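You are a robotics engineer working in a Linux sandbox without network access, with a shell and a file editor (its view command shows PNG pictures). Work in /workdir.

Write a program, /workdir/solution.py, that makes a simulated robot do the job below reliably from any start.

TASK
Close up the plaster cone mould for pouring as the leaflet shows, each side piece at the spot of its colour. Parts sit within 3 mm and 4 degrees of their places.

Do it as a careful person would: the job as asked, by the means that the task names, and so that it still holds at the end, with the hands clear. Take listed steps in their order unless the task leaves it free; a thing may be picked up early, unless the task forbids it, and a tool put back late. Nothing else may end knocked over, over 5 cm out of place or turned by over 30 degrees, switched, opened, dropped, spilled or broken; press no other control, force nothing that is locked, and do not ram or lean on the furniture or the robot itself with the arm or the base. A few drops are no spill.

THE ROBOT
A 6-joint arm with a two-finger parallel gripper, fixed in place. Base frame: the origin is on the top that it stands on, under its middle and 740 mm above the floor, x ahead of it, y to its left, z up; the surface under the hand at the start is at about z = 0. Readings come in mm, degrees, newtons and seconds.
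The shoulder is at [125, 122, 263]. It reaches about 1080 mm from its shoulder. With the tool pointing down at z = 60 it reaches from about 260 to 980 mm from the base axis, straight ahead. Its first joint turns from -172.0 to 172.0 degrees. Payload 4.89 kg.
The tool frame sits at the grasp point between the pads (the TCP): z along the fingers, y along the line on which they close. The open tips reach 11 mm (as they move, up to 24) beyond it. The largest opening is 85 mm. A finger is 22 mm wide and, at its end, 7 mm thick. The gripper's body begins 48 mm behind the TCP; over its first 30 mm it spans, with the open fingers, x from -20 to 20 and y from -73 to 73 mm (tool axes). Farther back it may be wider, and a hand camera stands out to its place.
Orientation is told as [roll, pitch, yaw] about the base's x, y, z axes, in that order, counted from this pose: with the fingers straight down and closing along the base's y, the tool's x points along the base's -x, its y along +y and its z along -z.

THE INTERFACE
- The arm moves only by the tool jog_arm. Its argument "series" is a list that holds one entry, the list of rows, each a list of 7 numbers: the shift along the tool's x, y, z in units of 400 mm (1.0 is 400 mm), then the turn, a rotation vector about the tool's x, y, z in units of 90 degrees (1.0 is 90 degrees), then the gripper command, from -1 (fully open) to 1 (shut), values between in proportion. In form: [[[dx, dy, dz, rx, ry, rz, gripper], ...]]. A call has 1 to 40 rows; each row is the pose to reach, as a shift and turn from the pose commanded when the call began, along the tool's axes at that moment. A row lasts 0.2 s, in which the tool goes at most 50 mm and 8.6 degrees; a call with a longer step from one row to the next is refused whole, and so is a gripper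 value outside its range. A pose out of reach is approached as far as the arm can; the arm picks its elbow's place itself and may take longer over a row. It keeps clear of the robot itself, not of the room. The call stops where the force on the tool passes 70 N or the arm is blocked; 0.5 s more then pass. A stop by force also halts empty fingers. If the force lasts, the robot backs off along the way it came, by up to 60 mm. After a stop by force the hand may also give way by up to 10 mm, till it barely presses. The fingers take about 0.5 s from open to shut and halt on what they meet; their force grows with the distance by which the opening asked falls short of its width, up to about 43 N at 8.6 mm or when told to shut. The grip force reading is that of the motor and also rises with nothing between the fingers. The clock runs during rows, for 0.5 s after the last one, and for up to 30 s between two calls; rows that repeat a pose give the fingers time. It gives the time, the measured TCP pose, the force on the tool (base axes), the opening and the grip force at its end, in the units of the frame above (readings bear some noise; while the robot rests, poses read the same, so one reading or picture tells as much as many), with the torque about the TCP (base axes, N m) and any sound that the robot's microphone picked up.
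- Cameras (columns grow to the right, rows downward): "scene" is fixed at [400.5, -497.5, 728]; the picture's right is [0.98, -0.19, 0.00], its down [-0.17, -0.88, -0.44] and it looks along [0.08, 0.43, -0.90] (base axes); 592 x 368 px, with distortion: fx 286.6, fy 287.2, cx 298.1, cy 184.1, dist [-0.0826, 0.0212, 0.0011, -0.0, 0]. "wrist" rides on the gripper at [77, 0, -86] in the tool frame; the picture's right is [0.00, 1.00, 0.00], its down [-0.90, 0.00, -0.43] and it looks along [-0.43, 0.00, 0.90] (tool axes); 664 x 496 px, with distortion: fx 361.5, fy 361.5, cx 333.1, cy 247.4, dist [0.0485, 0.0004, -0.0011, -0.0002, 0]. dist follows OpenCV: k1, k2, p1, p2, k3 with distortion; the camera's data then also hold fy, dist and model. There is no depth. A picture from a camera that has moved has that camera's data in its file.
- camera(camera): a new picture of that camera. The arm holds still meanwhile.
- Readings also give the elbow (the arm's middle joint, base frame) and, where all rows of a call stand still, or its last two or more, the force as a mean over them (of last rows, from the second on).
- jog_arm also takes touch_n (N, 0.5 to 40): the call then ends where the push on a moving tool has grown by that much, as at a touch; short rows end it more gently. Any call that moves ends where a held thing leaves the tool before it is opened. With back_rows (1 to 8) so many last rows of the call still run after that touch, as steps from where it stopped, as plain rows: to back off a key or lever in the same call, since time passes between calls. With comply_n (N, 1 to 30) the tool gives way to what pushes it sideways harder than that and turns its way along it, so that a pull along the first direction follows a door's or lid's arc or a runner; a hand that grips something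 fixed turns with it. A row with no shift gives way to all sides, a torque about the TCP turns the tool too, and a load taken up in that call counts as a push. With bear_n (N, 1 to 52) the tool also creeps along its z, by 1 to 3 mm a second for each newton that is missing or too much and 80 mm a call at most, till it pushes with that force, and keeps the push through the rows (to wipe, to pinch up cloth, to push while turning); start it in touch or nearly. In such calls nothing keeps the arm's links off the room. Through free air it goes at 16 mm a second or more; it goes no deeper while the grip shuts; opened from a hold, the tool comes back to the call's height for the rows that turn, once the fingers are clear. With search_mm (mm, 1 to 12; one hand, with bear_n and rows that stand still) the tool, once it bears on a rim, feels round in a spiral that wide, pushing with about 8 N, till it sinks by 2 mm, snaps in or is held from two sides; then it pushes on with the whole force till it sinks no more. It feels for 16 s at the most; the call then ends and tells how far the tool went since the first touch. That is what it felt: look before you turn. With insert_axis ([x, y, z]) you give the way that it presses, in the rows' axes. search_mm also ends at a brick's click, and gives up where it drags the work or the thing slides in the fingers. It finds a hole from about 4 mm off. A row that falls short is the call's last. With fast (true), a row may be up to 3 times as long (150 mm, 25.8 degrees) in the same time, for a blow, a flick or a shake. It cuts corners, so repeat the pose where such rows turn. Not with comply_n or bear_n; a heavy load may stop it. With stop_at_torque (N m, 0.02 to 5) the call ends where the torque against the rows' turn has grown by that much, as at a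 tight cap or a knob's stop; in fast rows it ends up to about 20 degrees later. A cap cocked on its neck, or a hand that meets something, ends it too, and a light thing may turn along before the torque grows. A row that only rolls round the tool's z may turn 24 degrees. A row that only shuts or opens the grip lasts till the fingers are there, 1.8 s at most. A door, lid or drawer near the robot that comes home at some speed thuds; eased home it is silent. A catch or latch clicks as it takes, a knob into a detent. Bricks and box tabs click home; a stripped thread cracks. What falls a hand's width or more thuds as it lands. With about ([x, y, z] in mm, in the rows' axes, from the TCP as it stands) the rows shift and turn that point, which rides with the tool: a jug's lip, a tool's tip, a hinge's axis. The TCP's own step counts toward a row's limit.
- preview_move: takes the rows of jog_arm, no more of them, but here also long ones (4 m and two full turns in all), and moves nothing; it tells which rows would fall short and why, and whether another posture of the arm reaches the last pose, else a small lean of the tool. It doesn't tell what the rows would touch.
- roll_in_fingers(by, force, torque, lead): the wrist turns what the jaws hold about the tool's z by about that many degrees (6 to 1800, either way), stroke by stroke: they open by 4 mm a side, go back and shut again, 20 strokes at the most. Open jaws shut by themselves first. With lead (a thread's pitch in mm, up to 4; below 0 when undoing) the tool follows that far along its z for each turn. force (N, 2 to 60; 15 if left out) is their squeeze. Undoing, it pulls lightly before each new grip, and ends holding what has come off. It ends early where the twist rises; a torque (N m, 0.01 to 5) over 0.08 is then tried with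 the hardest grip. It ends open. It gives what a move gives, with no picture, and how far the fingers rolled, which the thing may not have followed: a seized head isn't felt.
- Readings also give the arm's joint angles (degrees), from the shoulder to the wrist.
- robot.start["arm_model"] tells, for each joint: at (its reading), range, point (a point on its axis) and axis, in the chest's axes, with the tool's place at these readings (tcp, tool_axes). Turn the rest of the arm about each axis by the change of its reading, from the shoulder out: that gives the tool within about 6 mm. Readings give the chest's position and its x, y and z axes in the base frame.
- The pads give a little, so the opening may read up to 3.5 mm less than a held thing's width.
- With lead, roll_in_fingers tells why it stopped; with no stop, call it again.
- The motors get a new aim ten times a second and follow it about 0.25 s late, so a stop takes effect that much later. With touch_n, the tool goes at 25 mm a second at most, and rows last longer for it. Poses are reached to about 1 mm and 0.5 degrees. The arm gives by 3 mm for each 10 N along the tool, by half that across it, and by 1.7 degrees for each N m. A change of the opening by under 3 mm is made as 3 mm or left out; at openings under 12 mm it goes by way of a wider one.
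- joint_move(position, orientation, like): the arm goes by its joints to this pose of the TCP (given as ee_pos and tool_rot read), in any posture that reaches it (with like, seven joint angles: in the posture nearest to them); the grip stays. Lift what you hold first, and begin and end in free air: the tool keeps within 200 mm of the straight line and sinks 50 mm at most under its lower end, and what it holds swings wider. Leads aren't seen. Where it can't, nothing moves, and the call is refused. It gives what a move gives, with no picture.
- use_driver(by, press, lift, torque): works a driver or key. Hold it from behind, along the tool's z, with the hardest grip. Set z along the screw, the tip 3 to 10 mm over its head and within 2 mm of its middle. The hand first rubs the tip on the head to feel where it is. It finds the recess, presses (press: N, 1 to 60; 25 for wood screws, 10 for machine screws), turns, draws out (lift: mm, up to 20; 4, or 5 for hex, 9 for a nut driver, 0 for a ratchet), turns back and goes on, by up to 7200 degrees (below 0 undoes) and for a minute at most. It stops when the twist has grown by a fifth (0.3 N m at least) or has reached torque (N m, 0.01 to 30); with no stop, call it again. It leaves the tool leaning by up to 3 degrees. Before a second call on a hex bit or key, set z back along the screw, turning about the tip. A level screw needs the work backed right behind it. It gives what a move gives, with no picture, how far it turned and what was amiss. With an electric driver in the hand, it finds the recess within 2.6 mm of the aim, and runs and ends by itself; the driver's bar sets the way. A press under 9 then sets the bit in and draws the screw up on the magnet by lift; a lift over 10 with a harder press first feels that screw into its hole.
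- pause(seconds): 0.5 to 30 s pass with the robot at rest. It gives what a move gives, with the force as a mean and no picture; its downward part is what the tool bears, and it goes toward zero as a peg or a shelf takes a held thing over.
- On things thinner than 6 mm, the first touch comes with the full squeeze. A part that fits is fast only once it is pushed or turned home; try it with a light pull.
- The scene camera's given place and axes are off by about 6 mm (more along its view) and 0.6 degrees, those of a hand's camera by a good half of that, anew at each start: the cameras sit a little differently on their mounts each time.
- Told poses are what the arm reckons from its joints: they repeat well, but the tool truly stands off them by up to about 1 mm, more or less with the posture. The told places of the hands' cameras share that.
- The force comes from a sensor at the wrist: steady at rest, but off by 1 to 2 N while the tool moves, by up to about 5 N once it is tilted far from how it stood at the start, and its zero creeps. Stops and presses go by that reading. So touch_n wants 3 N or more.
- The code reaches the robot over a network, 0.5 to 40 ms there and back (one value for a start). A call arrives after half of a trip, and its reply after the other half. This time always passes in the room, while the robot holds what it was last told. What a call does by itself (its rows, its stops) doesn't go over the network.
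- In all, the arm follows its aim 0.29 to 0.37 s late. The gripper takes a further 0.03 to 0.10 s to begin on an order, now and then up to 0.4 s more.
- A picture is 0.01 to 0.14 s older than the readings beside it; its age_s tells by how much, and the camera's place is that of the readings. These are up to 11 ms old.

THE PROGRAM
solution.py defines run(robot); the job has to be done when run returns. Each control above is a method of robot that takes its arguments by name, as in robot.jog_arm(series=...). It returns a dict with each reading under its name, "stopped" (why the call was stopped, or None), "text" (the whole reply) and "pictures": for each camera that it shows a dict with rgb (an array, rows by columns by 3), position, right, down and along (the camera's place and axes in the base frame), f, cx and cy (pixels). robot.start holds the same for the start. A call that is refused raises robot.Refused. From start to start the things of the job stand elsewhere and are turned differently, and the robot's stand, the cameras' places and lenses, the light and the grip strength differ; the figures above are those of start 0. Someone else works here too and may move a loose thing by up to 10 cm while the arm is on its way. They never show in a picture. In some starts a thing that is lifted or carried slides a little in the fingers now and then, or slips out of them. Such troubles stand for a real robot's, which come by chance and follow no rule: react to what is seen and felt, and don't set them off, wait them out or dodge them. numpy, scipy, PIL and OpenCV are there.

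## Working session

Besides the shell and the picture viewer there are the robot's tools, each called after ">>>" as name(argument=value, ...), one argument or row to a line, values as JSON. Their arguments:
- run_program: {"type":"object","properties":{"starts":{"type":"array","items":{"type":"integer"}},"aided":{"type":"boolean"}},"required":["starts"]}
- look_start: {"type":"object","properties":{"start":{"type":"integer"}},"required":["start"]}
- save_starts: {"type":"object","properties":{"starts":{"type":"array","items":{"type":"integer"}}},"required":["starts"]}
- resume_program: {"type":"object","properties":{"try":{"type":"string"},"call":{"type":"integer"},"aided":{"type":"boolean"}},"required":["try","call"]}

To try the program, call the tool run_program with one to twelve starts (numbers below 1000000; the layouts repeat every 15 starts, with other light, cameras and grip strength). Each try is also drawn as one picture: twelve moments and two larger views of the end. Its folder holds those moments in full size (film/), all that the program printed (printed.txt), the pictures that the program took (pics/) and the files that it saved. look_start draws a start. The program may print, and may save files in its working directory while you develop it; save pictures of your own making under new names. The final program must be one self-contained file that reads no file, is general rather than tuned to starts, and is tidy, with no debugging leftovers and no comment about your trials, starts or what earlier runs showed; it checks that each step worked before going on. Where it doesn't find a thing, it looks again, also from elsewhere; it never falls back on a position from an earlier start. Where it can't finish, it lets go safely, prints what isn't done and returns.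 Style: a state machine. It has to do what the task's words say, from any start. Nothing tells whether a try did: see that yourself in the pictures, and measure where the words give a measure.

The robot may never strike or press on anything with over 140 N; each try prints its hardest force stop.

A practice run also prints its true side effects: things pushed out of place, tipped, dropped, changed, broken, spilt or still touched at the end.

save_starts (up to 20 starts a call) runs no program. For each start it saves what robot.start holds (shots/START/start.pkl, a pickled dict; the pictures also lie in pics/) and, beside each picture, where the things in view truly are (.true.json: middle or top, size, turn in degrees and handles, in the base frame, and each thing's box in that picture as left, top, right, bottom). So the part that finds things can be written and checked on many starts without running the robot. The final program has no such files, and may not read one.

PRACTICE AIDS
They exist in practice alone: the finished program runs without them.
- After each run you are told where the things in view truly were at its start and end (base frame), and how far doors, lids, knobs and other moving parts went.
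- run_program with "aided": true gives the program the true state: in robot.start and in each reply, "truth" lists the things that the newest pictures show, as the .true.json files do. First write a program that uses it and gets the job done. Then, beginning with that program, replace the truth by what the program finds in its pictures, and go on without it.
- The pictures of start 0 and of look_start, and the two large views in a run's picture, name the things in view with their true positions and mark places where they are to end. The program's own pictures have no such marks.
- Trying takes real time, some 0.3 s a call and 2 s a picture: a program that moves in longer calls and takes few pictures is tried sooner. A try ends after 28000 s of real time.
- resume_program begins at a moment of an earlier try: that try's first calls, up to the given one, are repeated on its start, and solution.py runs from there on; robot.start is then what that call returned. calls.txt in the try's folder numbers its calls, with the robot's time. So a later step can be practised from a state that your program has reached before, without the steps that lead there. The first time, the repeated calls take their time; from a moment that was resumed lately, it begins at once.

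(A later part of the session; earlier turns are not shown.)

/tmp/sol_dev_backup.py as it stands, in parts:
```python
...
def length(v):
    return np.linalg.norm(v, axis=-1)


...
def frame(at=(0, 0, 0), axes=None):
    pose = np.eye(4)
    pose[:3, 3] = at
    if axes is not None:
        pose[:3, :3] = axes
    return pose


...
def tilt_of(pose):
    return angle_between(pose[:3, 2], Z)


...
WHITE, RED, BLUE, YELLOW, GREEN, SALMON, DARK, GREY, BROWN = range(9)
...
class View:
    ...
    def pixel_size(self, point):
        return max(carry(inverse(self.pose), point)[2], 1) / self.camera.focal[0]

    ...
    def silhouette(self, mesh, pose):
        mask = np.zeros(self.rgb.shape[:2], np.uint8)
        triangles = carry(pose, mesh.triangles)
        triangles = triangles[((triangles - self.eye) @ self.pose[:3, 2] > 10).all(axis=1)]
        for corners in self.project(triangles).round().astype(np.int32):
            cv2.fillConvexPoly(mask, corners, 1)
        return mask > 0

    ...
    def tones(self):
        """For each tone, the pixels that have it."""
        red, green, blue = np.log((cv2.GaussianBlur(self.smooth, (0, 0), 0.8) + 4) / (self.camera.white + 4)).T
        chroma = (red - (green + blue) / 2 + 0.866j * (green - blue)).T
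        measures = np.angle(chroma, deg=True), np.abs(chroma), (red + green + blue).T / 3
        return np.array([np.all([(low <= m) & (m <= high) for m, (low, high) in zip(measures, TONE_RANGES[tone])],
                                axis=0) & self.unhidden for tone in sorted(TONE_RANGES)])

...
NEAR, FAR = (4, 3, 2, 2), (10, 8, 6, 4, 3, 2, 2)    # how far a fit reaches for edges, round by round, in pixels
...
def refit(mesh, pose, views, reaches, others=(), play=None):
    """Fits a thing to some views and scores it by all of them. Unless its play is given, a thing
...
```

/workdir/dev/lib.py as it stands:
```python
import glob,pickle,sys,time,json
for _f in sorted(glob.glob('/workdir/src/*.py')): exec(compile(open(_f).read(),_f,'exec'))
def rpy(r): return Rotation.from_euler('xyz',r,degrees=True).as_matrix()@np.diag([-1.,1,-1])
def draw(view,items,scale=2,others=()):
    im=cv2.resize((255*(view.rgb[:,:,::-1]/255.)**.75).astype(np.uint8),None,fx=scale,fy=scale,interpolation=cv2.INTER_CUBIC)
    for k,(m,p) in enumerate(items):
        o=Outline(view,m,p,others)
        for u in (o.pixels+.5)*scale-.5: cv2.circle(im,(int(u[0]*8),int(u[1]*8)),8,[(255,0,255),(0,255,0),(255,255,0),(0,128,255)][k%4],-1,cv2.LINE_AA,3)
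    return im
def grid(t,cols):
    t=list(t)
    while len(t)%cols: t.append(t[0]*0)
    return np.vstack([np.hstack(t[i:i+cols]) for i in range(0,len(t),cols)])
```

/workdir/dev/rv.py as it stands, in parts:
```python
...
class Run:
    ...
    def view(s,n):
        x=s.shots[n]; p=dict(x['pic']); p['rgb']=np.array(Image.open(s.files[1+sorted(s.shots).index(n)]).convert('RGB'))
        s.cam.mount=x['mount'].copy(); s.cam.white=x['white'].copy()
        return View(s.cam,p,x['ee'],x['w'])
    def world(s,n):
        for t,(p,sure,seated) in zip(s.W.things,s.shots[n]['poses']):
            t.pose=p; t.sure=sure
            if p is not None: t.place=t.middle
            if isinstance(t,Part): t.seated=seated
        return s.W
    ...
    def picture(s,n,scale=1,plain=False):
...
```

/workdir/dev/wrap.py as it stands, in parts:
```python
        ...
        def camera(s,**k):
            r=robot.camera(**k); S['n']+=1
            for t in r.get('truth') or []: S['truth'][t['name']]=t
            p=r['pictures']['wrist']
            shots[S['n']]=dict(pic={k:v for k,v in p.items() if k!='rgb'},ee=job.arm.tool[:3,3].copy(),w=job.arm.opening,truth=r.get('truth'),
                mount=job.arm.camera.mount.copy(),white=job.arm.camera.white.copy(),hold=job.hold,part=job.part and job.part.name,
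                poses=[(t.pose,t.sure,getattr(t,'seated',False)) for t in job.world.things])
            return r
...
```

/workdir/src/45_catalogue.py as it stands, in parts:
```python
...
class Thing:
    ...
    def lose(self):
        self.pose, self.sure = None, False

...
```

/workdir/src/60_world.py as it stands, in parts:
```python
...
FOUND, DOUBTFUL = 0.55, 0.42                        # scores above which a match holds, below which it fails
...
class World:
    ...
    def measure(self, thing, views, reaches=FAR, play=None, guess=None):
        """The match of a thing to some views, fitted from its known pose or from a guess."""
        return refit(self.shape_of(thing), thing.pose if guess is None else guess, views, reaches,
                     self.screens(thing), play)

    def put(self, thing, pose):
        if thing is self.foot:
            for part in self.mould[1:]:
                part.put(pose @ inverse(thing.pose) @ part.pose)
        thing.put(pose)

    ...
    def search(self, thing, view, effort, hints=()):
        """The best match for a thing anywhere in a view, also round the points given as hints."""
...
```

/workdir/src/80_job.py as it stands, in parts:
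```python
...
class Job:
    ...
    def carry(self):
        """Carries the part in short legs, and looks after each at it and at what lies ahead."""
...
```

>>> run_program(
  starts=[13,3,120,122,124,125,126,127,128,129,130,131],
  aided=true,
)

```text
start 13: the program ran to its end; ended at 63 s after 28 calls; force stops 0; side effects: none; picture: runs/021_start13/film.png
truly, at the start (base frame, mm): mould foot middle [271.0, 472.0, 18.0], turned 101.0 degrees; mould tip insert middle [427.0, 518.0, 12.0], turned 20.0 degrees; red spotted mould piece middle [232.0, 265.0, 48.0], turned 177.0 degrees; blue spotted mould piece middle [307.0, 664.0, 48.0], turned 36.0 degrees; yellow spotted mould piece middle [226.0, 637.0, 48.0], turned -83.0 degrees; green spotted mould piece middle [336.0, 244.0, 48.0], turned 33.0 degrees; mould hoop middle [357.0, 45.0, 9.0], turned 71.0 degrees; mould cover middle [185.0, 800.0, 18.0], turned -99.0 degrees; pouring funnel middle [442.0, 702.0, 17.0], turned -178.0 degrees
truly, at the end (base frame, mm): mould foot middle [271.0, 472.0, 18.0], turned 101.0 degrees; mould tip insert middle [427.0, 518.0, 12.0], turned 20.0 degrees; red spotted mould piece middle [232.0, 265.0, 48.0], turned 177.0 degrees; blue spotted mould piece middle [307.0, 664.0, 48.0], turned 36.0 degrees; yellow spotted mould piece middle [226.0, 637.0, 48.0], turned -83.0 degrees; green spotted mould piece middle [336.0, 244.0, 48.0], turned 33.0 degrees; mould hoop middle [357.0, 45.0, 9.0], turned 71.0 degrees; mould cover middle [185.0, 800.0, 18.0], turned -99.0 degrees; pouring funnel middle [442.0, 702.0, 17.0], turned -178.0 degrees; leaflet middle [-4.0, 454.0, 133.0], turned 107.0 degrees
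Not done: tip insert, red piece, blue piece, yellow piece, green piece, hoop, cover, funnel not in place.

start 3: the program ran to its end; ended at 63 s after 24 calls; force stops 0; side effects: none; picture: runs/021_start3/film.png
truly, at the start (base frame, mm): mould foot middle [284.0, 296.0, 18.0], turned -84.0 degrees; mould tip insert middle [416.0, 544.0, 12.0], turned 46.0 degrees; red spotted mould piece middle [319.0, 124.0, 48.0], turned -137.0 degrees; blue spotted mould piece middle [310.0, 505.0, 48.0], turned -27.0 degrees; yellow spotted mould piece middle [194.0, 570.0, 48.0], turned -92.0 degrees; green spotted mould piece middle [450.0, 242.0, 48.0], turned 16.0 degrees; mould hoop middle [256.0, -19.0, 9.0], turned 155.0 degrees; mould cover middle [255.0, 760.0, 18.0], turned -51.0 degrees; pouring funnel middle [440.0, 462.0, 31.0], turned -173.0 degrees; leaflet middle [-20.0, 434.0, 133.0], turned 96.0 degrees; drilled block middle [385.0, 670.0, 16.0], turned 90.0 degrees
truly, at the end (base frame, mm): mould foot middle [284.0, 296.0, 18.0], turned -84.0 degrees; red spotted mould piece middle [319.0, 124.0, 48.0], turned -137.0 degrees; blue spotted mould piece middle [310.0, 505.0, 48.0], turned -27.0 degrees; yellow spotted mould piece middle [194.0, 570.0, 48.0], turned -92.0 degrees; green spotted mould piece middle [450.0, 242.0, 48.0], turned 16.0 degrees; mould hoop middle [256.0, -19.0, 9.0], turned 155.0 degrees; mould cover middle [255.0, 760.0, 18.0], turned -51.0 degrees; pouring funnel middle [440.0, 462.0, 31.0], turned -173.0 degrees; plaster cone cast middle [-90.0, 870.0, 49.0], turned 90.0 degrees; plaster cone cast middle [-40.0, 770.0, 49.0], turned 90.0 degrees
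Not done: tip insert, red piece, blue piece, yellow piece, green piece, hoop, cover, funnel not in place.

start 120: the program ran to its end; ended at 73 s after 28 calls; force stops 0; side effects: none; picture: runs/021_start120/film.png
truly, at the start (base frame, mm): mould foot middle [436.0, -413.0, 18.0], turned -173.0 degrees; mould tip insert middle [771.0, -205.0, 12.0], turned -60.0 degrees; red spotted mould piece middle [269.0, -304.0, 48.0], turned -79.0 degrees; blue spotted mould piece middle [596.0, -445.0, 48.0], turned -45.0 degrees; yellow spotted mould piece middle [690.0, -259.0, 48.0], turned -152.0 degrees; green spotted mould piece middle [290.0, -435.0, 48.0], turned -153.0 degrees; mould hoop middle [91.0, -403.0, 9.0], turned -49.0 degrees; mould cover middle [926.0, -334.0, 18.0], turned -109.0 degrees; pouring funnel middle [602.0, -262.0, 31.0], turned 98.0 degrees; plaster cone cast middle [870.0, -10.0, 49.0], turned 0.0 degrees; plaster cone cast middle [970.0, 40.0, 49.0], turned 0.0 degrees; leaflet middle [437.0, -30.0, 133.0], turned 8.0 degrees
truly, at the end (base frame, mm): mould foot middle [436.0, -413.0, 18.0], turned -173.0 degrees; mould tip insert middle [771.0, -205.0, 12.0], turned -60.0 degrees; red spotted mould piece middle [269.0, -304.0, 48.0], turned -79.0 degrees; blue spotted mould piece middle [596.0, -445.0, 48.0], turned -45.0 degrees; yellow spotted mould piece middle [690.0, -259.0, 48.0], turned -152.0 degrees; green spotted mould piece middle [290.0, -435.0, 48.0], turned -153.0 degrees; mould hoop middle [91.0, -403.0, 9.0], turned -49.0 degrees; mould cover middle [926.0, -334.0, 18.0], turned -109.0 degrees; pouring funnel middle [602.0, -262.0, 31.0], turned 98.0 degrees; plaster cone cast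 middle [970.0, 40.0, 49.0], turned 0.0 degrees; plaster cone cast middle [870.0, -10.0, 49.0], turned 0.0 degrees
Not done: tip insert, red piece, blue piece, yellow piece, green piece, hoop, cover, funnel not in place.

start 122: the program ran to its end; ended at 65 s after 25 calls; force stops 0; side effects: none; picture: runs/021_start122/film.png
truly, at the start (base frame, mm): mould foot middle [564.0, -454.0, 18.0], turned -88.0 degrees; mould tip insert middle [525.0, -270.0, 12.0], turned -100.0 degrees; red spotted mould piece middle [452.0, -306.0, 48.0], turned 114.0 degrees; blue spotted mould piece middle [645.0, -255.0, 48.0], turned -114.0 degrees; yellow spotted mould piece middle [784.0, -253.0, 48.0], turned 91.0 degrees; green spotted mould piece middle [324.0, -389.0, 48.0], turned 132.0 degrees; mould hoop middle [168.0, -430.0, 9.0], turned 127.0 degrees; mould cover middle [932.0, -220.0, 18.0], turned 73.0 degrees; pouring funnel middle [890.0, -434.0, 31.0], turned 138.0 degrees
truly, at the end (base frame, mm): mould foot middle [564.0, -454.0, 18.0], turned -88.0 degrees; mould tip insert middle [525.0, -270.0, 12.0], turned -100.0 degrees; red spotted mould piece middle [452.0, -306.0, 48.0], turned 114.0 degrees; blue spotted mould piece middle [645.0, -255.0, 48.0], turned -114.0 degrees; yellow spotted mould piece middle [784.0, -253.0, 48.0], turned 91.0 degrees; green spotted mould piece middle [324.0, -389.0, 48.0], turned 132.0 degrees; mould hoop middle [168.0, -430.0, 9.0], turned 127.0 degrees; mould cover middle [932.0, -220.0, 18.0], turned 73.0 degrees; pouring funnel middle [890.0, -434.0, 31.0], turned 138.0 degrees; plaster cone cast middle [870.0, -10.0, 49.0], turned 0.0 degrees; plaster cone cast middle [970.0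, 40.0, 49.0], turned 0.0 degrees; leaflet middle [481.0, -34.0, 133.0], turned -9.0 degrees
Not done: tip insert, red piece, blue piece, yellow piece, green piece, hoop, cover, funnel not in place.

start 124: the program ran to its end; ended at 76 s after 30 calls; force stops 0; side effects: none; picture: runs/021_start124/film.png
truly, at the start (base frame, mm): mould foot middle [455.0, -359.0, 18.0], turned 4.0 degrees; mould tip insert middle [366.0, -508.0, 12.0], turned 97.0 degrees; red spotted mould piece middle [238.0, -258.0, 48.0], turned 56.0 degrees; blue spotted mould piece middle [658.0, -312.0, 48.0], turned -86.0 degrees; yellow spotted mould piece middle [570.0, -203.0, 48.0], turned -91.0 degrees; green spotted mould piece middle [290.0, -424.0, 48.0], turned -149.0 degrees; mould hoop middle [74.0, -414.0, 9.0], turned 68.0 degrees; mould cover middle [826.0, -319.0, 18.0], turned 139.0 degrees; pouring funnel middle [732.0, -136.0, 31.0], turned 9.0 degrees; leaflet middle [438.0, -44.0, 133.0], turned 6.0 degrees
truly, at the end (base frame, mm): mould foot middle [455.0, -359.0, 18.0], turned 4.0 degrees; mould tip insert middle [366.0, -508.0, 12.0], turned 97.0 degrees; red spotted mould piece middle [238.0, -258.0, 48.0], turned 56.0 degrees; blue spotted mould piece middle [658.0, -312.0, 48.0], turned -86.0 degrees; yellow spotted mould piece middle [570.0, -203.0, 48.0], turned -91.0 degrees; green spotted mould piece middle [290.0, -424.0, 48.0], turned -149.0 degrees; mould hoop middle [74.0, -414.0, 9.0], turned 68.0 degrees; mould cover middle [826.0, -319.0, 18.0], turned 139.0 degrees; pouring funnel middle [732.0, -136.0, 31.0], turned 9.0 degrees; plaster cone cast middle [970.0, 40.0, 49.0], turned 0.0 degrees; plaster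 cone cast middle [870.0, -10.0, 49.0], turned 0.0 degrees
Not done: tip insert, red piece, blue piece, yellow piece, green piece, hoop, cover, funnel not in place.

start 125: the program ran to its end; ended at 57 s after 28 calls; force stops 0; side effects: none; picture: runs/021_start125/film.png
truly, at the start (base frame, mm): mould foot middle [454.0, -380.0, 18.0], turned -64.0 degrees; mould tip insert middle [482.0, -204.0, 12.0], turned -106.0 degrees; red spotted mould piece middle [256.0, -241.0, 48.0], turned -60.0 degrees; blue spotted mould piece middle [620.0, -340.0, 48.0], turned 157.0 degrees; yellow spotted mould piece middle [653.0, -248.0, 48.0], turned -129.0 degrees; green spotted mould piece middle [259.0, -448.0, 48.0], turned 166.0 degrees; mould hoop middle [115.0, -341.0, 9.0], turned -67.0 degrees; mould cover middle [661.0, -455.0, 18.0], turned -16.0 degrees; pouring funnel middle [901.0, -343.0, 31.0], turned 22.0 degrees
truly, at the end (base frame, mm): mould foot middle [454.0, -380.0, 18.0], turned -64.0 degrees; mould tip insert middle [482.0, -204.0, 12.0], turned -106.0 degrees; red spotted mould piece middle [256.0, -241.0, 48.0], turned -60.0 degrees; blue spotted mould piece middle [620.0, -340.0, 48.0], turned 157.0 degrees; yellow spotted mould piece middle [653.0, -248.0, 48.0], turned -129.0 degrees; green spotted mould piece middle [259.0, -448.0, 48.0], turned 166.0 degrees; mould hoop middle [115.0, -341.0, 9.0], turned -67.0 degrees; mould cover middle [661.0, -455.0, 18.0], turned -16.0 degrees; pouring funnel middle [901.0, -343.0, 31.0], turned 22.0 degrees; leaflet middle [528.0, -41.0, 133.0], turned 1.0 degrees; plaster cone cast middle [870.0, 40.0, 49.0], turned 0.0 degrees
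Not done: tip insert, red piece, blue piece, yellow piece, green piece, hoop, cover, funnel not in place.

start 126: the program ran to its end; ended at 71 s after 29 calls; force stops 0; side effects: none; picture: runs/021_start126/film.png
truly, at the start (base frame, mm): mould foot middle [555.0, -29.0, 18.0], turned 57.0 degrees; mould tip insert middle [641.0, 171.0, 12.0], turned -93.0 degrees; red spotted mould piece middle [343.0, -91.0, 48.0], turned 130.0 degrees; blue spotted mould piece middle [734.0, 96.0, 48.0], turned 2.0 degrees; yellow spotted mould piece middle [616.0, 247.0, 48.0], turned 77.0 degrees; green spotted mould piece middle [465.0, -192.0, 48.0], turned 22.0 degrees; mould hoop middle [297.0, -267.0, 9.0], turned 29.0 degrees; mould cover middle [803.0, 412.0, 18.0], turned 97.0 degrees; pouring funnel middle [906.0, 196.0, 31.0], turned 19.0 degrees; leaflet middle [412.0, 327.0, 133.0], turned 46.0 degrees
truly, at the end (base frame, mm): mould foot middle [555.0, -29.0, 18.0], turned 57.0 degrees; mould tip insert middle [641.0, 171.0, 12.0], turned -93.0 degrees; red spotted mould piece middle [343.0, -91.0, 48.0], turned 130.0 degrees; blue spotted mould piece middle [734.0, 96.0, 48.0], turned 2.0 degrees; yellow spotted mould piece middle [616.0, 247.0, 48.0], turned 77.0 degrees; green spotted mould piece middle [465.0, -192.0, 48.0], turned 22.0 degrees; mould hoop middle [297.0, -267.0, 9.0], turned 29.0 degrees; mould cover middle [803.0, 412.0, 18.0], turned 97.0 degrees; pouring funnel middle [906.0, 196.0, 31.0], turned 19.0 degrees; plaster cone cast middle [587.0, 573.0, 49.0], turned 45.0 degrees; leaflet middle [412.0, 327.0, 133.0], turned 46.0 degrees; plaster cone cast middle [622.0, 679.0, 49.0], turned 45.0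 degrees
Not done: tip insert, red piece, blue piece, yellow piece, green piece, hoop, cover, funnel not in place.

start 127: the program ran to its end; ended at 75 s after 36 calls; force stops 0; side effects: none; picture: runs/021_start127/film.png
truly, at the start (base frame, mm): mould foot middle [486.0, -350.0, 18.0], turned -84.0 degrees; mould tip insert middle [436.0, -213.0, 12.0], turned -155.0 degrees; red spotted mould piece middle [337.0, -186.0, 48.0], turned 118.0 degrees; blue spotted mould piece middle [690.0, -232.0, 48.0], turned -136.0 degrees; yellow spotted mould piece middle [549.0, -179.0, 48.0], turned 29.0 degrees; green spotted mould piece middle [314.0, -443.0, 48.0], turned 59.0 degrees; mould hoop middle [185.0, -270.0, 9.0], turned 70.0 degrees; mould cover middle [802.0, -273.0, 18.0], turned -112.0 degrees; pouring funnel middle [665.0, -368.0, 31.0], turned 64.0 degrees
truly, at the end (base frame, mm): mould foot middle [486.0, -350.0, 18.0], turned -84.0 degrees; mould tip insert middle [436.0, -213.0, 12.0], turned -155.0 degrees; red spotted mould piece middle [337.0, -186.0, 48.0], turned 118.0 degrees; blue spotted mould piece middle [690.0, -232.0, 48.0], turned -136.0 degrees; yellow spotted mould piece middle [549.0, -179.0, 48.0], turned 29.0 degrees; green spotted mould piece middle [314.0, -443.0, 48.0], turned 59.0 degrees; mould hoop middle [185.0, -270.0, 9.0], turned 70.0 degrees; mould cover middle [802.0, -273.0, 18.0], turned -112.0 degrees; pouring funnel middle [665.0, -368.0, 31.0], turned 64.0 degrees; plaster cone cast middle [970.0, 90.0, 49.0], turned 0.0 degrees; plaster cone cast middle [870.0, 40.0, 49.0], turned 0.0 degrees
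Not done: tip insert, red piece, blue piece, yellow piece, green piece, hoop, cover, funnel not in place.

start 128: the program ran to its end; ended at 60 s after 26 calls; force stops 0; side effects: none; picture: runs/021_start128/film.png
truly, at the start (base frame, mm): mould foot middle [428.0, -369.0, 18.0], turned -4.0 degrees; mould tip insert middle [282.0, -430.0, 12.0], turned 127.0 degrees; red spotted mould piece middle [202.0, -233.0, 48.0], turned -156.0 degrees; blue spotted mould piece middle [591.0, -384.0, 48.0], turned -70.0 degrees; yellow spotted mould piece middle [536.0, -200.0, 48.0], turned 36.0 degrees; green spotted mould piece middle [207.0, -471.0, 48.0], turned 58.0 degrees; mould hoop middle [67.0, -419.0, 9.0], turned 93.0 degrees; mould cover middle [743.0, -301.0, 18.0], turned 66.0 degrees; pouring funnel middle [752.0, -512.0, 31.0], turned 58.0 degrees; leaflet middle [467.0, -34.0, 133.0], turned -6.0 degrees; plaster cone cast middle [820.0, -10.0, 49.0], turned 0.0 degrees
truly, at the end (base frame, mm): mould foot middle [428.0, -369.0, 18.0], turned -4.0 degrees; mould tip insert middle [282.0, -430.0, 12.0], turned 127.0 degrees; red spotted mould piece middle [202.0, -233.0, 48.0], turned -156.0 degrees; blue spotted mould piece middle [591.0, -384.0, 48.0], turned -70.0 degrees; yellow spotted mould piece middle [536.0, -200.0, 48.0], turned 36.0 degrees; green spotted mould piece middle [207.0, -471.0, 48.0], turned 58.0 degrees; mould hoop middle [67.0, -419.0, 9.0], turned 93.0 degrees; mould cover middle [743.0, -301.0, 18.0], turned 66.0 degrees; pouring funnel middle [752.0, -512.0, 31.0], turned 58.0 degrees; plaster cone cast middle [820.0, -10.0, 49.0], turned 0.0 degrees; plaster cone cast middle [920.0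, 40.0, 49.0], turned 0.0 degrees
Not done: tip insert, red piece, blue piece, yellow piece, green piece, hoop, cover, funnel not in place.

start 129: the program ran to its end; ended at 66 s after 30 calls; force stops 0; side effects: none; picture: runs/021_start129/film.png
truly, at the start (base frame, mm): mould foot middle [524.0, -239.0, 18.0], turned -100.0 degrees; mould tip insert middle [461.0, -456.0, 12.0], turned -119.0 degrees; red spotted mould piece middle [307.0, -326.0, 48.0], turned -108.0 degrees; blue spotted mould piece middle [573.0, -389.0, 48.0], turned -77.0 degrees; yellow spotted mould piece middle [676.0, -322.0, 48.0], turned 160.0 degrees; green spotted mould piece middle [386.0, -436.0, 48.0], turned 160.0 degrees; mould hoop middle [141.0, -330.0, 9.0], turned 64.0 degrees; mould cover middle [900.0, -158.0, 18.0], turned -83.0 degrees; pouring funnel middle [606.0, -483.0, 31.0], turned 124.0 degrees; leaflet middle [450.0, 4.0, 133.0], turned 0.0 degrees; plaster cone cast middle [870.0, 40.0, 49.0], turned 0.0 degrees
truly, at the end (base frame, mm): mould foot middle [524.0, -239.0, 18.0], turned -100.0 degrees; mould tip insert middle [461.0, -456.0, 12.0], turned -119.0 degrees; red spotted mould piece middle [307.0, -326.0, 48.0], turned -108.0 degrees; blue spotted mould piece middle [573.0, -389.0, 48.0], turned -77.0 degrees; yellow spotted mould piece middle [676.0, -322.0, 48.0], turned 160.0 degrees; green spotted mould piece middle [386.0, -436.0, 48.0], turned 160.0 degrees; mould hoop middle [141.0, -330.0, 9.0], turned 64.0 degrees; mould cover middle [900.0, -158.0, 18.0], turned -83.0 degrees; pouring funnel middle [606.0, -483.0, 31.0], turned 124.0 degrees; plaster cone cast middle [970.0, 90.0, 49.0], turned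 0.0 degrees; plaster cone cast middle [870.0, 40.0, 49.0], turned 0.0 degrees
Not done: tip insert, red piece, blue piece, yellow piece, green piece, hoop, cover, funnel not in place.

start 130: the program ran to its end; ended at 65 s after 26 calls; force stops 0; side effects: none; picture: runs/021_start130/film.png
truly, at the start (base frame, mm): mould foot middle [510.0, -300.0, 18.0], turned 74.0 degrees; mould tip insert middle [551.0, -492.0, 12.0], turned -29.0 degrees; red spotted mould piece middle [343.0, -276.0, 48.0], turned 37.0 degrees; blue spotted mould piece middle [659.0, -460.0, 48.0], turned -124.0 degrees; yellow spotted mould piece middle [669.0, -221.0, 48.0], turned -121.0 degrees; green spotted mould piece middle [465.0, -451.0, 48.0], turned -11.0 degrees; mould hoop middle [101.0, -331.0, 9.0], turned -62.0 degrees; mould cover middle [889.0, -231.0, 18.0], turned 66.0 degrees; pouring funnel middle [856.0, -406.0, 31.0], turned 82.0 degrees; leaflet middle [463.0, -54.0, 133.0], turned 5.0 degrees
truly, at the end (base frame, mm): mould foot middle [510.0, -300.0, 18.0], turned 74.0 degrees; mould tip insert middle [551.0, -492.0, 12.0], turned -29.0 degrees; red spotted mould piece middle [343.0, -276.0, 48.0], turned 37.0 degrees; blue spotted mould piece middle [659.0, -460.0, 48.0], turned -124.0 degrees; yellow spotted mould piece middle [669.0, -221.0, 48.0], turned -121.0 degrees; green spotted mould piece middle [465.0, -451.0, 48.0], turned -11.0 degrees; mould hoop middle [101.0, -331.0, 9.0], turned -62.0 degrees; mould cover middle [889.0, -231.0, 18.0], turned 66.0 degrees; pouring funnel middle [856.0, -406.0, 31.0], turned 82.0 degrees; plaster cone cast middle [870.0, -10.0, 49.0], turned 0.0 degrees; plaster cone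 cast middle [970.0, 40.0, 49.0], turned 0.0 degrees; drilled block middle [805.0, -418.0, 16.0], turned 19.0 degrees
Not done: tip insert, red piece, blue piece, yellow piece, green piece, hoop, cover, funnel not in place.

start 131: the program ran to its end; ended at 149 s after 36 calls; force stops 0; side effects: none; picture: runs/021_start131/film.png
truly, at the start (base frame, mm): mould foot middle [437.0, -337.0, 18.0], turned -173.0 degrees; mould tip insert middle [740.0, -204.0, 12.0], turned 72.0 degrees; red spotted mould piece middle [397.0, -161.0, 48.0], turned 114.0 degrees; blue spotted mould piece middle [525.0, -171.0, 48.0], turned -144.0 degrees; yellow spotted mould piece middle [726.0, -79.0, 48.0], turned 145.0 degrees; green spotted mould piece middle [226.0, -226.0, 48.0], turned -84.0 degrees; mould hoop middle [150.0, -379.0, 9.0], turned -49.0 degrees; mould cover middle [858.0, -205.0, 18.0], turned 141.0 degrees; pouring funnel middle [633.0, -345.0, 31.0], turned -108.0 degrees; leaflet middle [450.0, 15.0, 133.0], turned -7.0 degrees; drilled block middle [770.0, -385.0, 16.0], turned 0.0 degrees
truly, at the end (base frame, mm): mould foot middle [437.0, -337.0, 18.0], turned -173.0 degrees; mould tip insert middle [740.0, -204.0, 12.0], turned 72.0 degrees; red spotted mould piece middle [397.0, -161.0, 48.0], turned 114.0 degrees; blue spotted mould piece middle [525.0, -171.0, 48.0], turned -144.0 degrees; yellow spotted mould piece middle [726.0, -79.0, 48.0], turned 145.0 degrees; green spotted mould piece middle [226.0, -226.0, 48.0], turned -84.0 degrees; mould hoop middle [150.0, -379.0, 9.0], turned -49.0 degrees; mould cover middle [858.0, -205.0, 18.0], turned 141.0 degrees; pouring funnel middle [633.0, -345.0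, 31.0], turned -108.0 degrees; leaflet middle [451.0, 15.0, 133.0], turned -7.0 degrees
Not done: tip insert, red piece, blue piece, yellow piece, green piece, hoop, cover, funnel not in place.
```

```bash
cd /workdir && for d in runs/021_*; do echo "== $d $(tail -1 $d/log.txt) NONE:$(grep -c NONE $d/log.txt)"; grep -E "leaflet (True|False)|HALT|stop:|text:" $d/log.txt | cut -c1-150; sed -n '/all:/,$p' $d/log.txt | grep none | cut -c12-; done
```

```text
== runs/021_start120 [ 28    73s] END cpu 20 NONE:0
[  9    14s]    leaflet True leaflet [438.  -29.8 134.4] yaw 8.0 tilt 0.3
[ 13    25s]    leaflet True leaflet [437.7 -29.4 134.4] yaw 7.6 tilt 0.1 true [437.0, -30.0, 133.0] 8.0 0
== runs/021_start122 [ 25    64s] END cpu 20 NONE:1
[  9    12s]    leaflet True leaflet [478.9 -33.4 132.6] yaw -9.2 tilt 0.0
[ 14    26s]    leaflet True leaflet [480.6 -33.7 132.7] yaw -9.5 tilt 0.2
]        plaster cone none
]        plaster cone none
== runs/021_start124 [ 30    76s] END cpu 21 NONE:0
[  9    13s]    leaflet True leaflet [437.2 -44.9 128.8] yaw 6.0 tilt 0.4
[ 13    24s]    leaflet True leaflet [439.7 -43.7 131.1] yaw 5.3 tilt 0.3
== runs/021_start125 [ 28    57s] END cpu 15 NONE:0
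[  9    12s]    leaflet True leaflet [531.1 -39.2 132.5] yaw 0.9 tilt 0.1
[ 12    16s]    leaflet True leaflet [529.1 -41.4 131.4] yaw 1.1 tilt 0.2
== runs/021_start126 [ 29    71s] END cpu 19 NONE:0
[  9    15s]    leaflet True leaflet [413.3 327.2 131.7] yaw 46.7 tilt 0.2 true [412.0, 327.0, 133.0] 46.0 0
[ 13    26s]    leaflet True leaflet [413.  327.3 132.4] yaw 46.5 tilt 0.3 true [412.0, 327.0, 133.0] 46.0 0
]        plaster cone none
]        plaster cone none
== runs/021_start127 [ 36    75s] END cpu 18 NONE:0
[  9    12s]    leaflet False leaflet none
[ 19    32s]    leaflet True leaflet [496.3   2.4 132.9] yaw -1.5 tilt 0.3
[ 24    45s]    leaflet True leaflet [495.2   2.8 132.8] yaw -1.3 tilt 0.3
== runs/021_start128 [ 26    60s] END cpu 20 NONE:1
[  9    13s]    leaflet True leaflet [468.8 -34.1 130.4] yaw -5.1 tilt 0.2 true [467.0, -34.0, 133.0] -6.0 0
[ 13    24s]    leaflet True leaflet [468.4 -33.9 131.2] yaw -5.4 tilt 0.1 true [467.0, -34.0, 133.0] -6.0 0
== runs/021_start129 [ 30    66s] END cpu 16 NONE:0
[  9    14s]    leaflet True leaflet [450.9   4.8 131. ] yaw 0.1 tilt 0.2 true [450.0, 4.0, 133.0] 0.0 0
[ 13    25s]    leaflet True leaflet [451.4   4.8 131.3] yaw 0.2 tilt 0.4 true [450.0, 4.0, 133.0] 0.0 0
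== runs/021_start13 [ 28    63s] END cpu 20 NONE:0
[  9    14s]    leaflet True leaflet [-34.6 557.  132.5] yaw 106.8 tilt 0.0
[ 12    19s]    leaflet True leaflet [ -3.5 453.2 133.4] yaw 106.8 tilt 0.2
== runs/021_start130 [ 26    65s] END cpu 21 NONE:0
[  9    13s]    leaflet True leaflet [462.3 -54.3 132.6] yaw 4.8 tilt 0.1 true [463.0, -54.0, 133.0] 5.0 0
[ 13    24s]    leaflet True leaflet [462.8 -53.8 132.8] yaw 4.6 tilt 0.1 true [463.0, -54.0, 133.0] 5.0 0
]        plaster cone none
== runs/021_start131 [ 36   149s] END cpu 111 NONE:40
[  9    13s]    leaflet True leaflet [451.3  15.2 132.3] yaw -7.2 tilt 0.1
[ 13    24s]    leaflet True leaflet [450.6  14.7 132.4] yaw -7.1 tilt 0.2 true [450.0, 15.0, 133.0] -7.0 0
]        hoop none
== runs/021_start3 [ 24    63s] END cpu 20 NONE:0
[  9    15s]    leaflet True leaflet [-19.5 435.  132.8] yaw 95.9 tilt 0.0
[ 14    29s]    leaflet True leaflet [-19.6 434.2 133.2] yaw 96.0 tilt 0.1
```

```bash
cd /workdir && grep -hE "look_at|cone" runs/021_start122/log.txt runs/021_start126/log.txt | cut -c1-150; cd dev; python - <<'E'
from rv import *
ims=[]
for run,ns in (('021_start122',(25,)),('021_start126',(29,)),('021_start127',(3,5,7,9))):
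    r=Run(run)
    for n in ns: ims.append(r.picture(min(r.shots,key=lambda k:abs(k-n))))
cv2.imwrite('img/z.png',cv2.resize(grid(ims,3),None,fx=.8,fy=.8,interpolation=cv2.INTER_AREA))
E
```

```text
[ 16    29s]    look_at [ 412.  -375.3    0. ] (450,) [ -64.  553.  315.    5.   -2. -164.]
[ 16    29s]    look_at [ 135.1 -361.1    0. ] (450,) NONE
[ 18    43s]    look_at [ 710.1 -297.2    0. ] (450,) [ -37.  756.  313.    5.   -2. -157.]
[ 21    57s]    look_at [ 180.1 -240.     0. ] (450,) [-51. 257. 285.   0.  -8.  88.]
[ 23    62s]    look_at [ 893.4 -483.3    0. ] (450,) [-30. 842. 286.   5.  -6.  50.]
[ 25    64s]    look_at [803.  -71.4   0. ] (450,) [-12. 697. 314.  -4.   4.  47.]
[ 25    64s]        plaster cone none
[ 25    64s]        plaster cone none
[ 15    31s]    look_at [673.5  86.6   0. ] (450,) [ -10.  610.  322.    3.   -5. -111.]
[ 17    43s]    look_at [390.1  30.    0. ] (450,) [ -31.  292.  322.    2.   -5. -111.]
[ 19    50s]    look_at [906.5 294.6   0. ] (450,) [  8. 825. 320.  -5.  -3. -32.]
[ 21    54s]    look_at [ 695.8 -261.9    0. ] (450,) [-37. 614. 322.  -4.  -4. -37.]
[ 23    58s]    look_at [ 351.5 -320.7    0. ] (450,) [-70. 345. 323.  -5.  -3. -30.]
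[ 25    64s]    look_at [610.1 550.    0. ] (450,) [ 31. 713. 323.  -3.  -5. -49.]
[ 27    68s]    look_at [260.1 100.    0. ] (450,) [ 10. 269. 320. -13. -16. -49.]
[ 29    71s]    look_at [560.1 550.    0. ] (450,) [ 32. 716. 319.  -0.  -6. -88.]
[ 29    71s]        plaster cone none
[ 29    71s]        plaster cone none
```

View /workdir/dev/img/z.png

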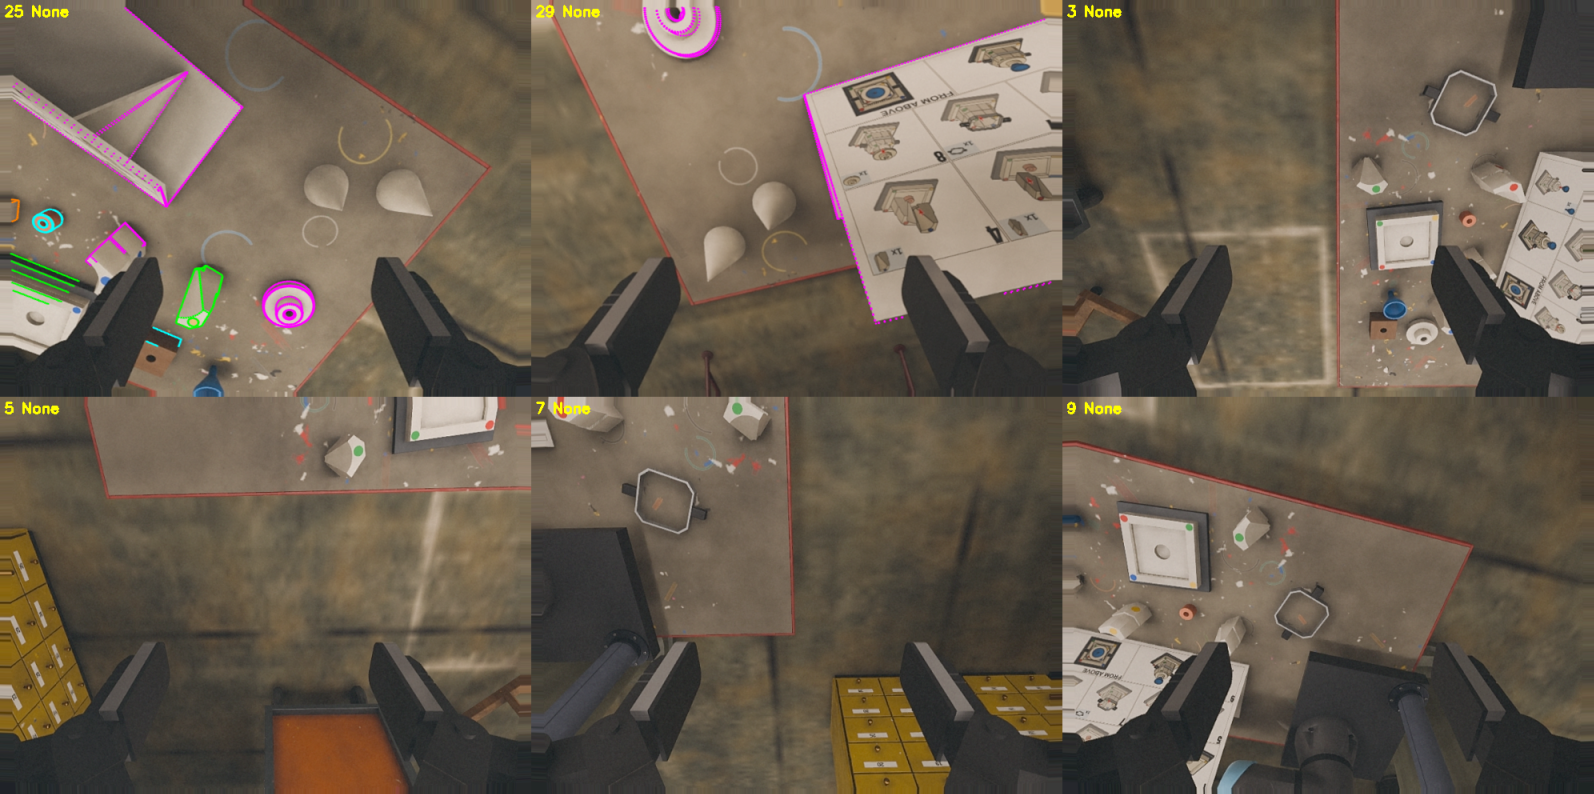

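```bash
cd /workdir/dev; cat > t23.py <<'E'
from rv import *
for d in sorted(glob.glob('/workdir/runs/021_*')):
    r=Run(d)
    for n,x in r.shots.items():
        if n<10: continue
        cs=[t for t in x['truth'] if 'cast' in t['name']]
        if not cs: continue
        v=r.view(n); W=r.world(n); c=W.clutter[1]
        red,green,blue=np.log((cv2.GaussianBlur(v.smooth,(0,0),.8)+4)/(v.camera.white+4)).T
        ch=np.abs(red-(green+blue)/2+.866j*(green-blue)).T; li=(red+green+blue).T/3
        for t in cs[:1]:
            p=frame(np.array(t['centre'])*(1,1,0)); m=v.silhouette(c.mesh,p)
            mm=refit(c.mesh,p,[v],FAR)
            if mm.share<.9: continue
            ring=ndimage.binary_dilation(m,iterations=14)&~ndimage.binary_dilation(m,iterations=5); m=ndimage.binary_erosion(m,iterations=2)
            q=lambda a:np.percentile(a,(20,50,80)).round(2).tolist()
            print(d[-3:],n,f'{mm.score:.2f} white {v.tones[WHITE][m].mean():.2f} sat',q(ch[m]),'li',q(li[m]),'| table sat',q(ch[ring]),'li',q(li[ring]),v.camera.white.round())
E
python t23.py
```

```text
120 22 0.86 white 0.28 sat [0.08, 0.11, 0.12] li [-0.69, -0.6, -0.46] | table sat [0.14, 0.15, 0.16] li [-1.02, -0.93, -0.76] [206. 202. 196.]
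120 28 0.95 white 0.76 sat [0.06, 0.08, 0.1] li [-0.51, -0.43, -0.32] | table sat [0.15, 0.16, 0.17] li [-0.88, -0.77, -0.73] [206. 202. 196.]
122 25 0.96 white 0.00 sat [0.19, 0.21, 0.22] li [-0.64, -0.55, -0.42] | table sat [0.23, 0.24, 0.25] li [-0.97, -0.83, -0.68] [198. 186. 177.]
124 22 0.96 white 0.13 sat [0.11, 0.14, 0.15] li [-0.57, -0.48, -0.35] | table sat [0.16, 0.17, 0.17] li [-0.86, -0.74, -0.55] [222. 212. 202.]
124 26 0.98 white 0.52 sat [0.05, 0.1, 0.14] li [-0.73, -0.38, -0.23] | table sat [0.13, 0.16, 0.18] li [-1.31, -1.16, -1.01] [222. 212. 202.]
124 30 0.97 white 0.28 sat [0.09, 0.12, 0.13] li [-0.54, -0.47, -0.38] | table sat [0.17, 0.18, 0.19] li [-0.89, -0.73, -0.68] [222. 212. 202.]
125 26 0.98 white 0.32 sat [0.07, 0.13, 0.15] li [-0.58, -0.48, -0.24] | table sat [0.17, 0.18, 0.19] li [-0.99, -0.87, -0.72] [209. 200. 188.]
126 25 0.92 white 0.07 sat [0.14, 0.22, 0.24] li [-0.92, -0.71, -0.34] | table sat [0.2, 0.24, 0.26] li [-1.23, -1.07, -0.91] [219. 202. 186.]
126 29 0.92 white 0.16 sat [0.11, 0.21, 0.23] li [-1.03, -0.65, -0.34] | table sat [0.22, 0.25, 0.27] li [-1.31, -1.14, -0.98] [219. 202. 186.]
127 34 0.98 white 0.56 sat [0.07, 0.09, 0.16] li [-0.65, -0.41, -0.32] | table sat [0.16, 0.2, 0.21] li [-1.4, -1.24, -1.03] [208. 194. 182.]
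127 36 0.98 white 0.71 sat [0.04, 0.06, 0.12] li [-0.52, -0.34, -0.26] | table sat [0.2, 0.21, 0.22] li [-1.17, -0.97, -0.87] [208. 194. 182.]
128 24 0.97 white 0.10 sat [0.12, 0.14, 0.14] li [-0.78, -0.68, -0.52] | table sat [0.16, 0.17, 0.17] li [-1.11, -0.94, -0.8] [212. 204. 192.]
128 26 0.98 white 0.44 sat [0.06, 0.11, 0.15] li [-0.86, -0.49, -0.25] | table sat [0.11, 0.16, 0.17] li [-1.37, -1.12, -0.92] [212. 204. 192.]
129 26 0.98 white 0.63 sat [0.03, 0.05, 0.09] li [-0.6, -0.4, -0.23] | table sat [0.12, 0.13, 0.13] li [-1.1, -0.94, -0.77] [238. 236. 235.]
129 28 0.98 white 0.69 sat [0.03, 0.06, 0.09] li [-0.55, -0.37, -0.24] | table sat [0.12, 0.13, 0.14] li [-1.17, -1.07, -1.01] [238. 236. 235.]
129 30 0.97 white 1.00 sat [0.04, 0.05, 0.06] li [-0.27, -0.2, -0.15] | table sat [0.12, 0.12, 0.13] li [-0.66, -0.51, -0.46] [238. 236. 235.]
t13 18 0.88 white 0.43 sat [0.06, 0.11, 0.14] li [-0.55, -0.43, -0.22] | table sat [0.16, 0.17, 0.18] li [-1.02, -0.95, -0.84] [218. 214. 207.]
t13 26 0.96 white 0.54 sat [0.08, 0.1, 0.11] li [-0.52, -0.46, -0.38] | table sat [0.14, 0.16, 0.17] li [-0.77, -0.67, -0.55] [220. 216. 208.]
130 24 0.97 white 0.04 sat [0.15, 0.19, 0.2] li [-0.68, -0.6, -0.45] | table sat [0.22, 0.23, 0.24] li [-0.98, -0.87, -0.71] [235. 222. 204.]
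130 26 0.98 white 0.19 sat [0.1, 0.18, 0.21] li [-0.8, -0.63, -0.41] | table sat [0.2, 0.22, 0.23] li [-1.33, -1.27, -1.18] [235. 222. 204.]
131 20 0.98 white 0.53 sat [0.04, 0.09, 0.12] li [-0.67, -0.44, -0.22] | table sat [0.12, 0.13, 0.14] li [-1.23, -1.12, -1.0] [220. 207. 197.]
131 30 0.98 white 0.91 sat [0.03, 0.04, 0.07] li [-0.43, -0.25, -0.17] | table sat [0.14, 0.15, 0.17] li [-1.02, -0.85, -0.78] [220. 207. 197.]
rt3 24 0.99 white 0.76 sat [0.04, 0.06, 0.11] li [-0.39, -0.25, -0.18] | table sat [0.21, 0.24, 0.25] li [-1.34, -0.99, -0.89] [226. 212. 198.]
```

```bash
cd /workdir; cat > dev/t24.py <<'E'
from rv import *
TN={'foot':'mould foot','tip insert':'mould tip insert','red piece':'red spotted mould piece','blue piece':'blue spotted mould piece','yellow piece':'yellow spotted mould piece','green piece':'green spotted mould piece','hoop':'mould hoop','cover':'mould cover','funnel':'pouring funnel','block':'drilled block','plaster cone':'plaster cone cast'}
only=sys.argv[1].split(',')
st=collections.defaultdict(lambda:[0,0,0,0.]); 
for d in sorted(glob.glob('/workdir/runs/021_*'))[int(sys.argv[2])::2]:
    r=Run(d); last=max(r.shots)
    for n,x in r.shots.items():
        if n<14: continue
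        v=r.view(n); W=r.world(last)
        for t in W.things[2:-1]:
            if t.name.split()[0] not in only: continue
            T=[y for y in x['truth'] if y['name']==TN[t.name]]
            if not T or (t.pose is None and 'cone' not in t.name): continue
            W=r.world(last)
            if 'cone' in t.name: W.clutter[2].lose(); t.put(frame(np.array(T[0]['centre'])*(1,1,0)))
            m=W.measure(t,[v])
            if m.score<FOUND or m.share<.8 or v.pixel_size(t.middle)>2: continue
            mid=carry(m.pose,t.mesh.middle); t.lose(); t0=time.time(); s=W.search(t,v,int(tilt_of(m.pose)>10))
            ok=s.score>FOUND and (any(length((carry(s.pose,t.mesh.middle)-y['centre'])[:2])<10 for y in T) or length(carry(s.pose,t.mesh.middle)-mid)<10)
            a=st[t.name]; a[0]+=1; a[1]+=ok; a[2]+=(s.score>FOUND and not ok); a[3]+=time.time()-t0
            if not ok: print('miss',d[-3:],n,t.name,f'{m.score:.2f} {s.score:.2f}',mid.round())
for k,a in st.items(): print(k,a[:3],round(a[3]/a[0],2))
E
cd dev; (python t24.py foot,hoop,cover,plaster,block,tip,funnel,red,blue,yellow,green 0 > /tmp/a0 &  python t24.py foot,hoop,cover,plaster,block,tip,funnel,red,blue,yellow,green 1 > /tmp/a1; wait); cat /tmp/a0 /tmp/a1
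```

```text
miss 124 30 plaster cone 0.97 0.00 [969.  42.  49.]
miss 126 15 foot 0.80 0.00 [556. -30.  18.]
miss 126 25 plaster cone 0.92 0.00 [587. 572.  49.]
miss 126 29 plaster cone 0.92 0.00 [588. 572.  49.]
foot [12, 11, 0] 1.41
blue piece [10, 10, 0] 1.03
green piece [13, 13, 0] 0.59
block [12, 12, 0] 0.16
tip insert [11, 11, 0] 0.18
yellow piece [12, 12, 0] 2.19
cover [15, 15, 0] 0.19
funnel [12, 12, 0] 0.16
red piece [12, 12, 0] 1.4
hoop [8, 8, 0] 0.7
plaster cone [13, 10, 0] 0.06
miss 122 14 yellow piece 0.82 0.32 [ 782. -252.   48.]
miss 122 25 plaster cone 0.96 0.00 [871. -10.  49.]
miss 125 28 plaster cone 0.96 0.00 [870.  41.  49.]
miss 129 20 tip insert 0.88 0.16 [ 460. -453.   12.]
miss 130 26 plaster cone 0.98 0.00 [869. -11.  49.]
yellow piece [19, np.int64(18), np.int64(0)] 2.65
cover [16, 16, 0] 0.16
foot [17, 17, 0] 1.48
tip insert [19, np.int64(18), np.int64(0)] 0.11
red piece [14, 14, 0] 1.44
green piece [14, 14, 0] 0.67
hoop [12, 12, 0] 0.6
blue piece [15, 15, 0] 1.13
funnel [13, 13, 0] 0.05
block [10, 10, 0] 0.15
plaster cone [11, 8, 0] 0.09
```

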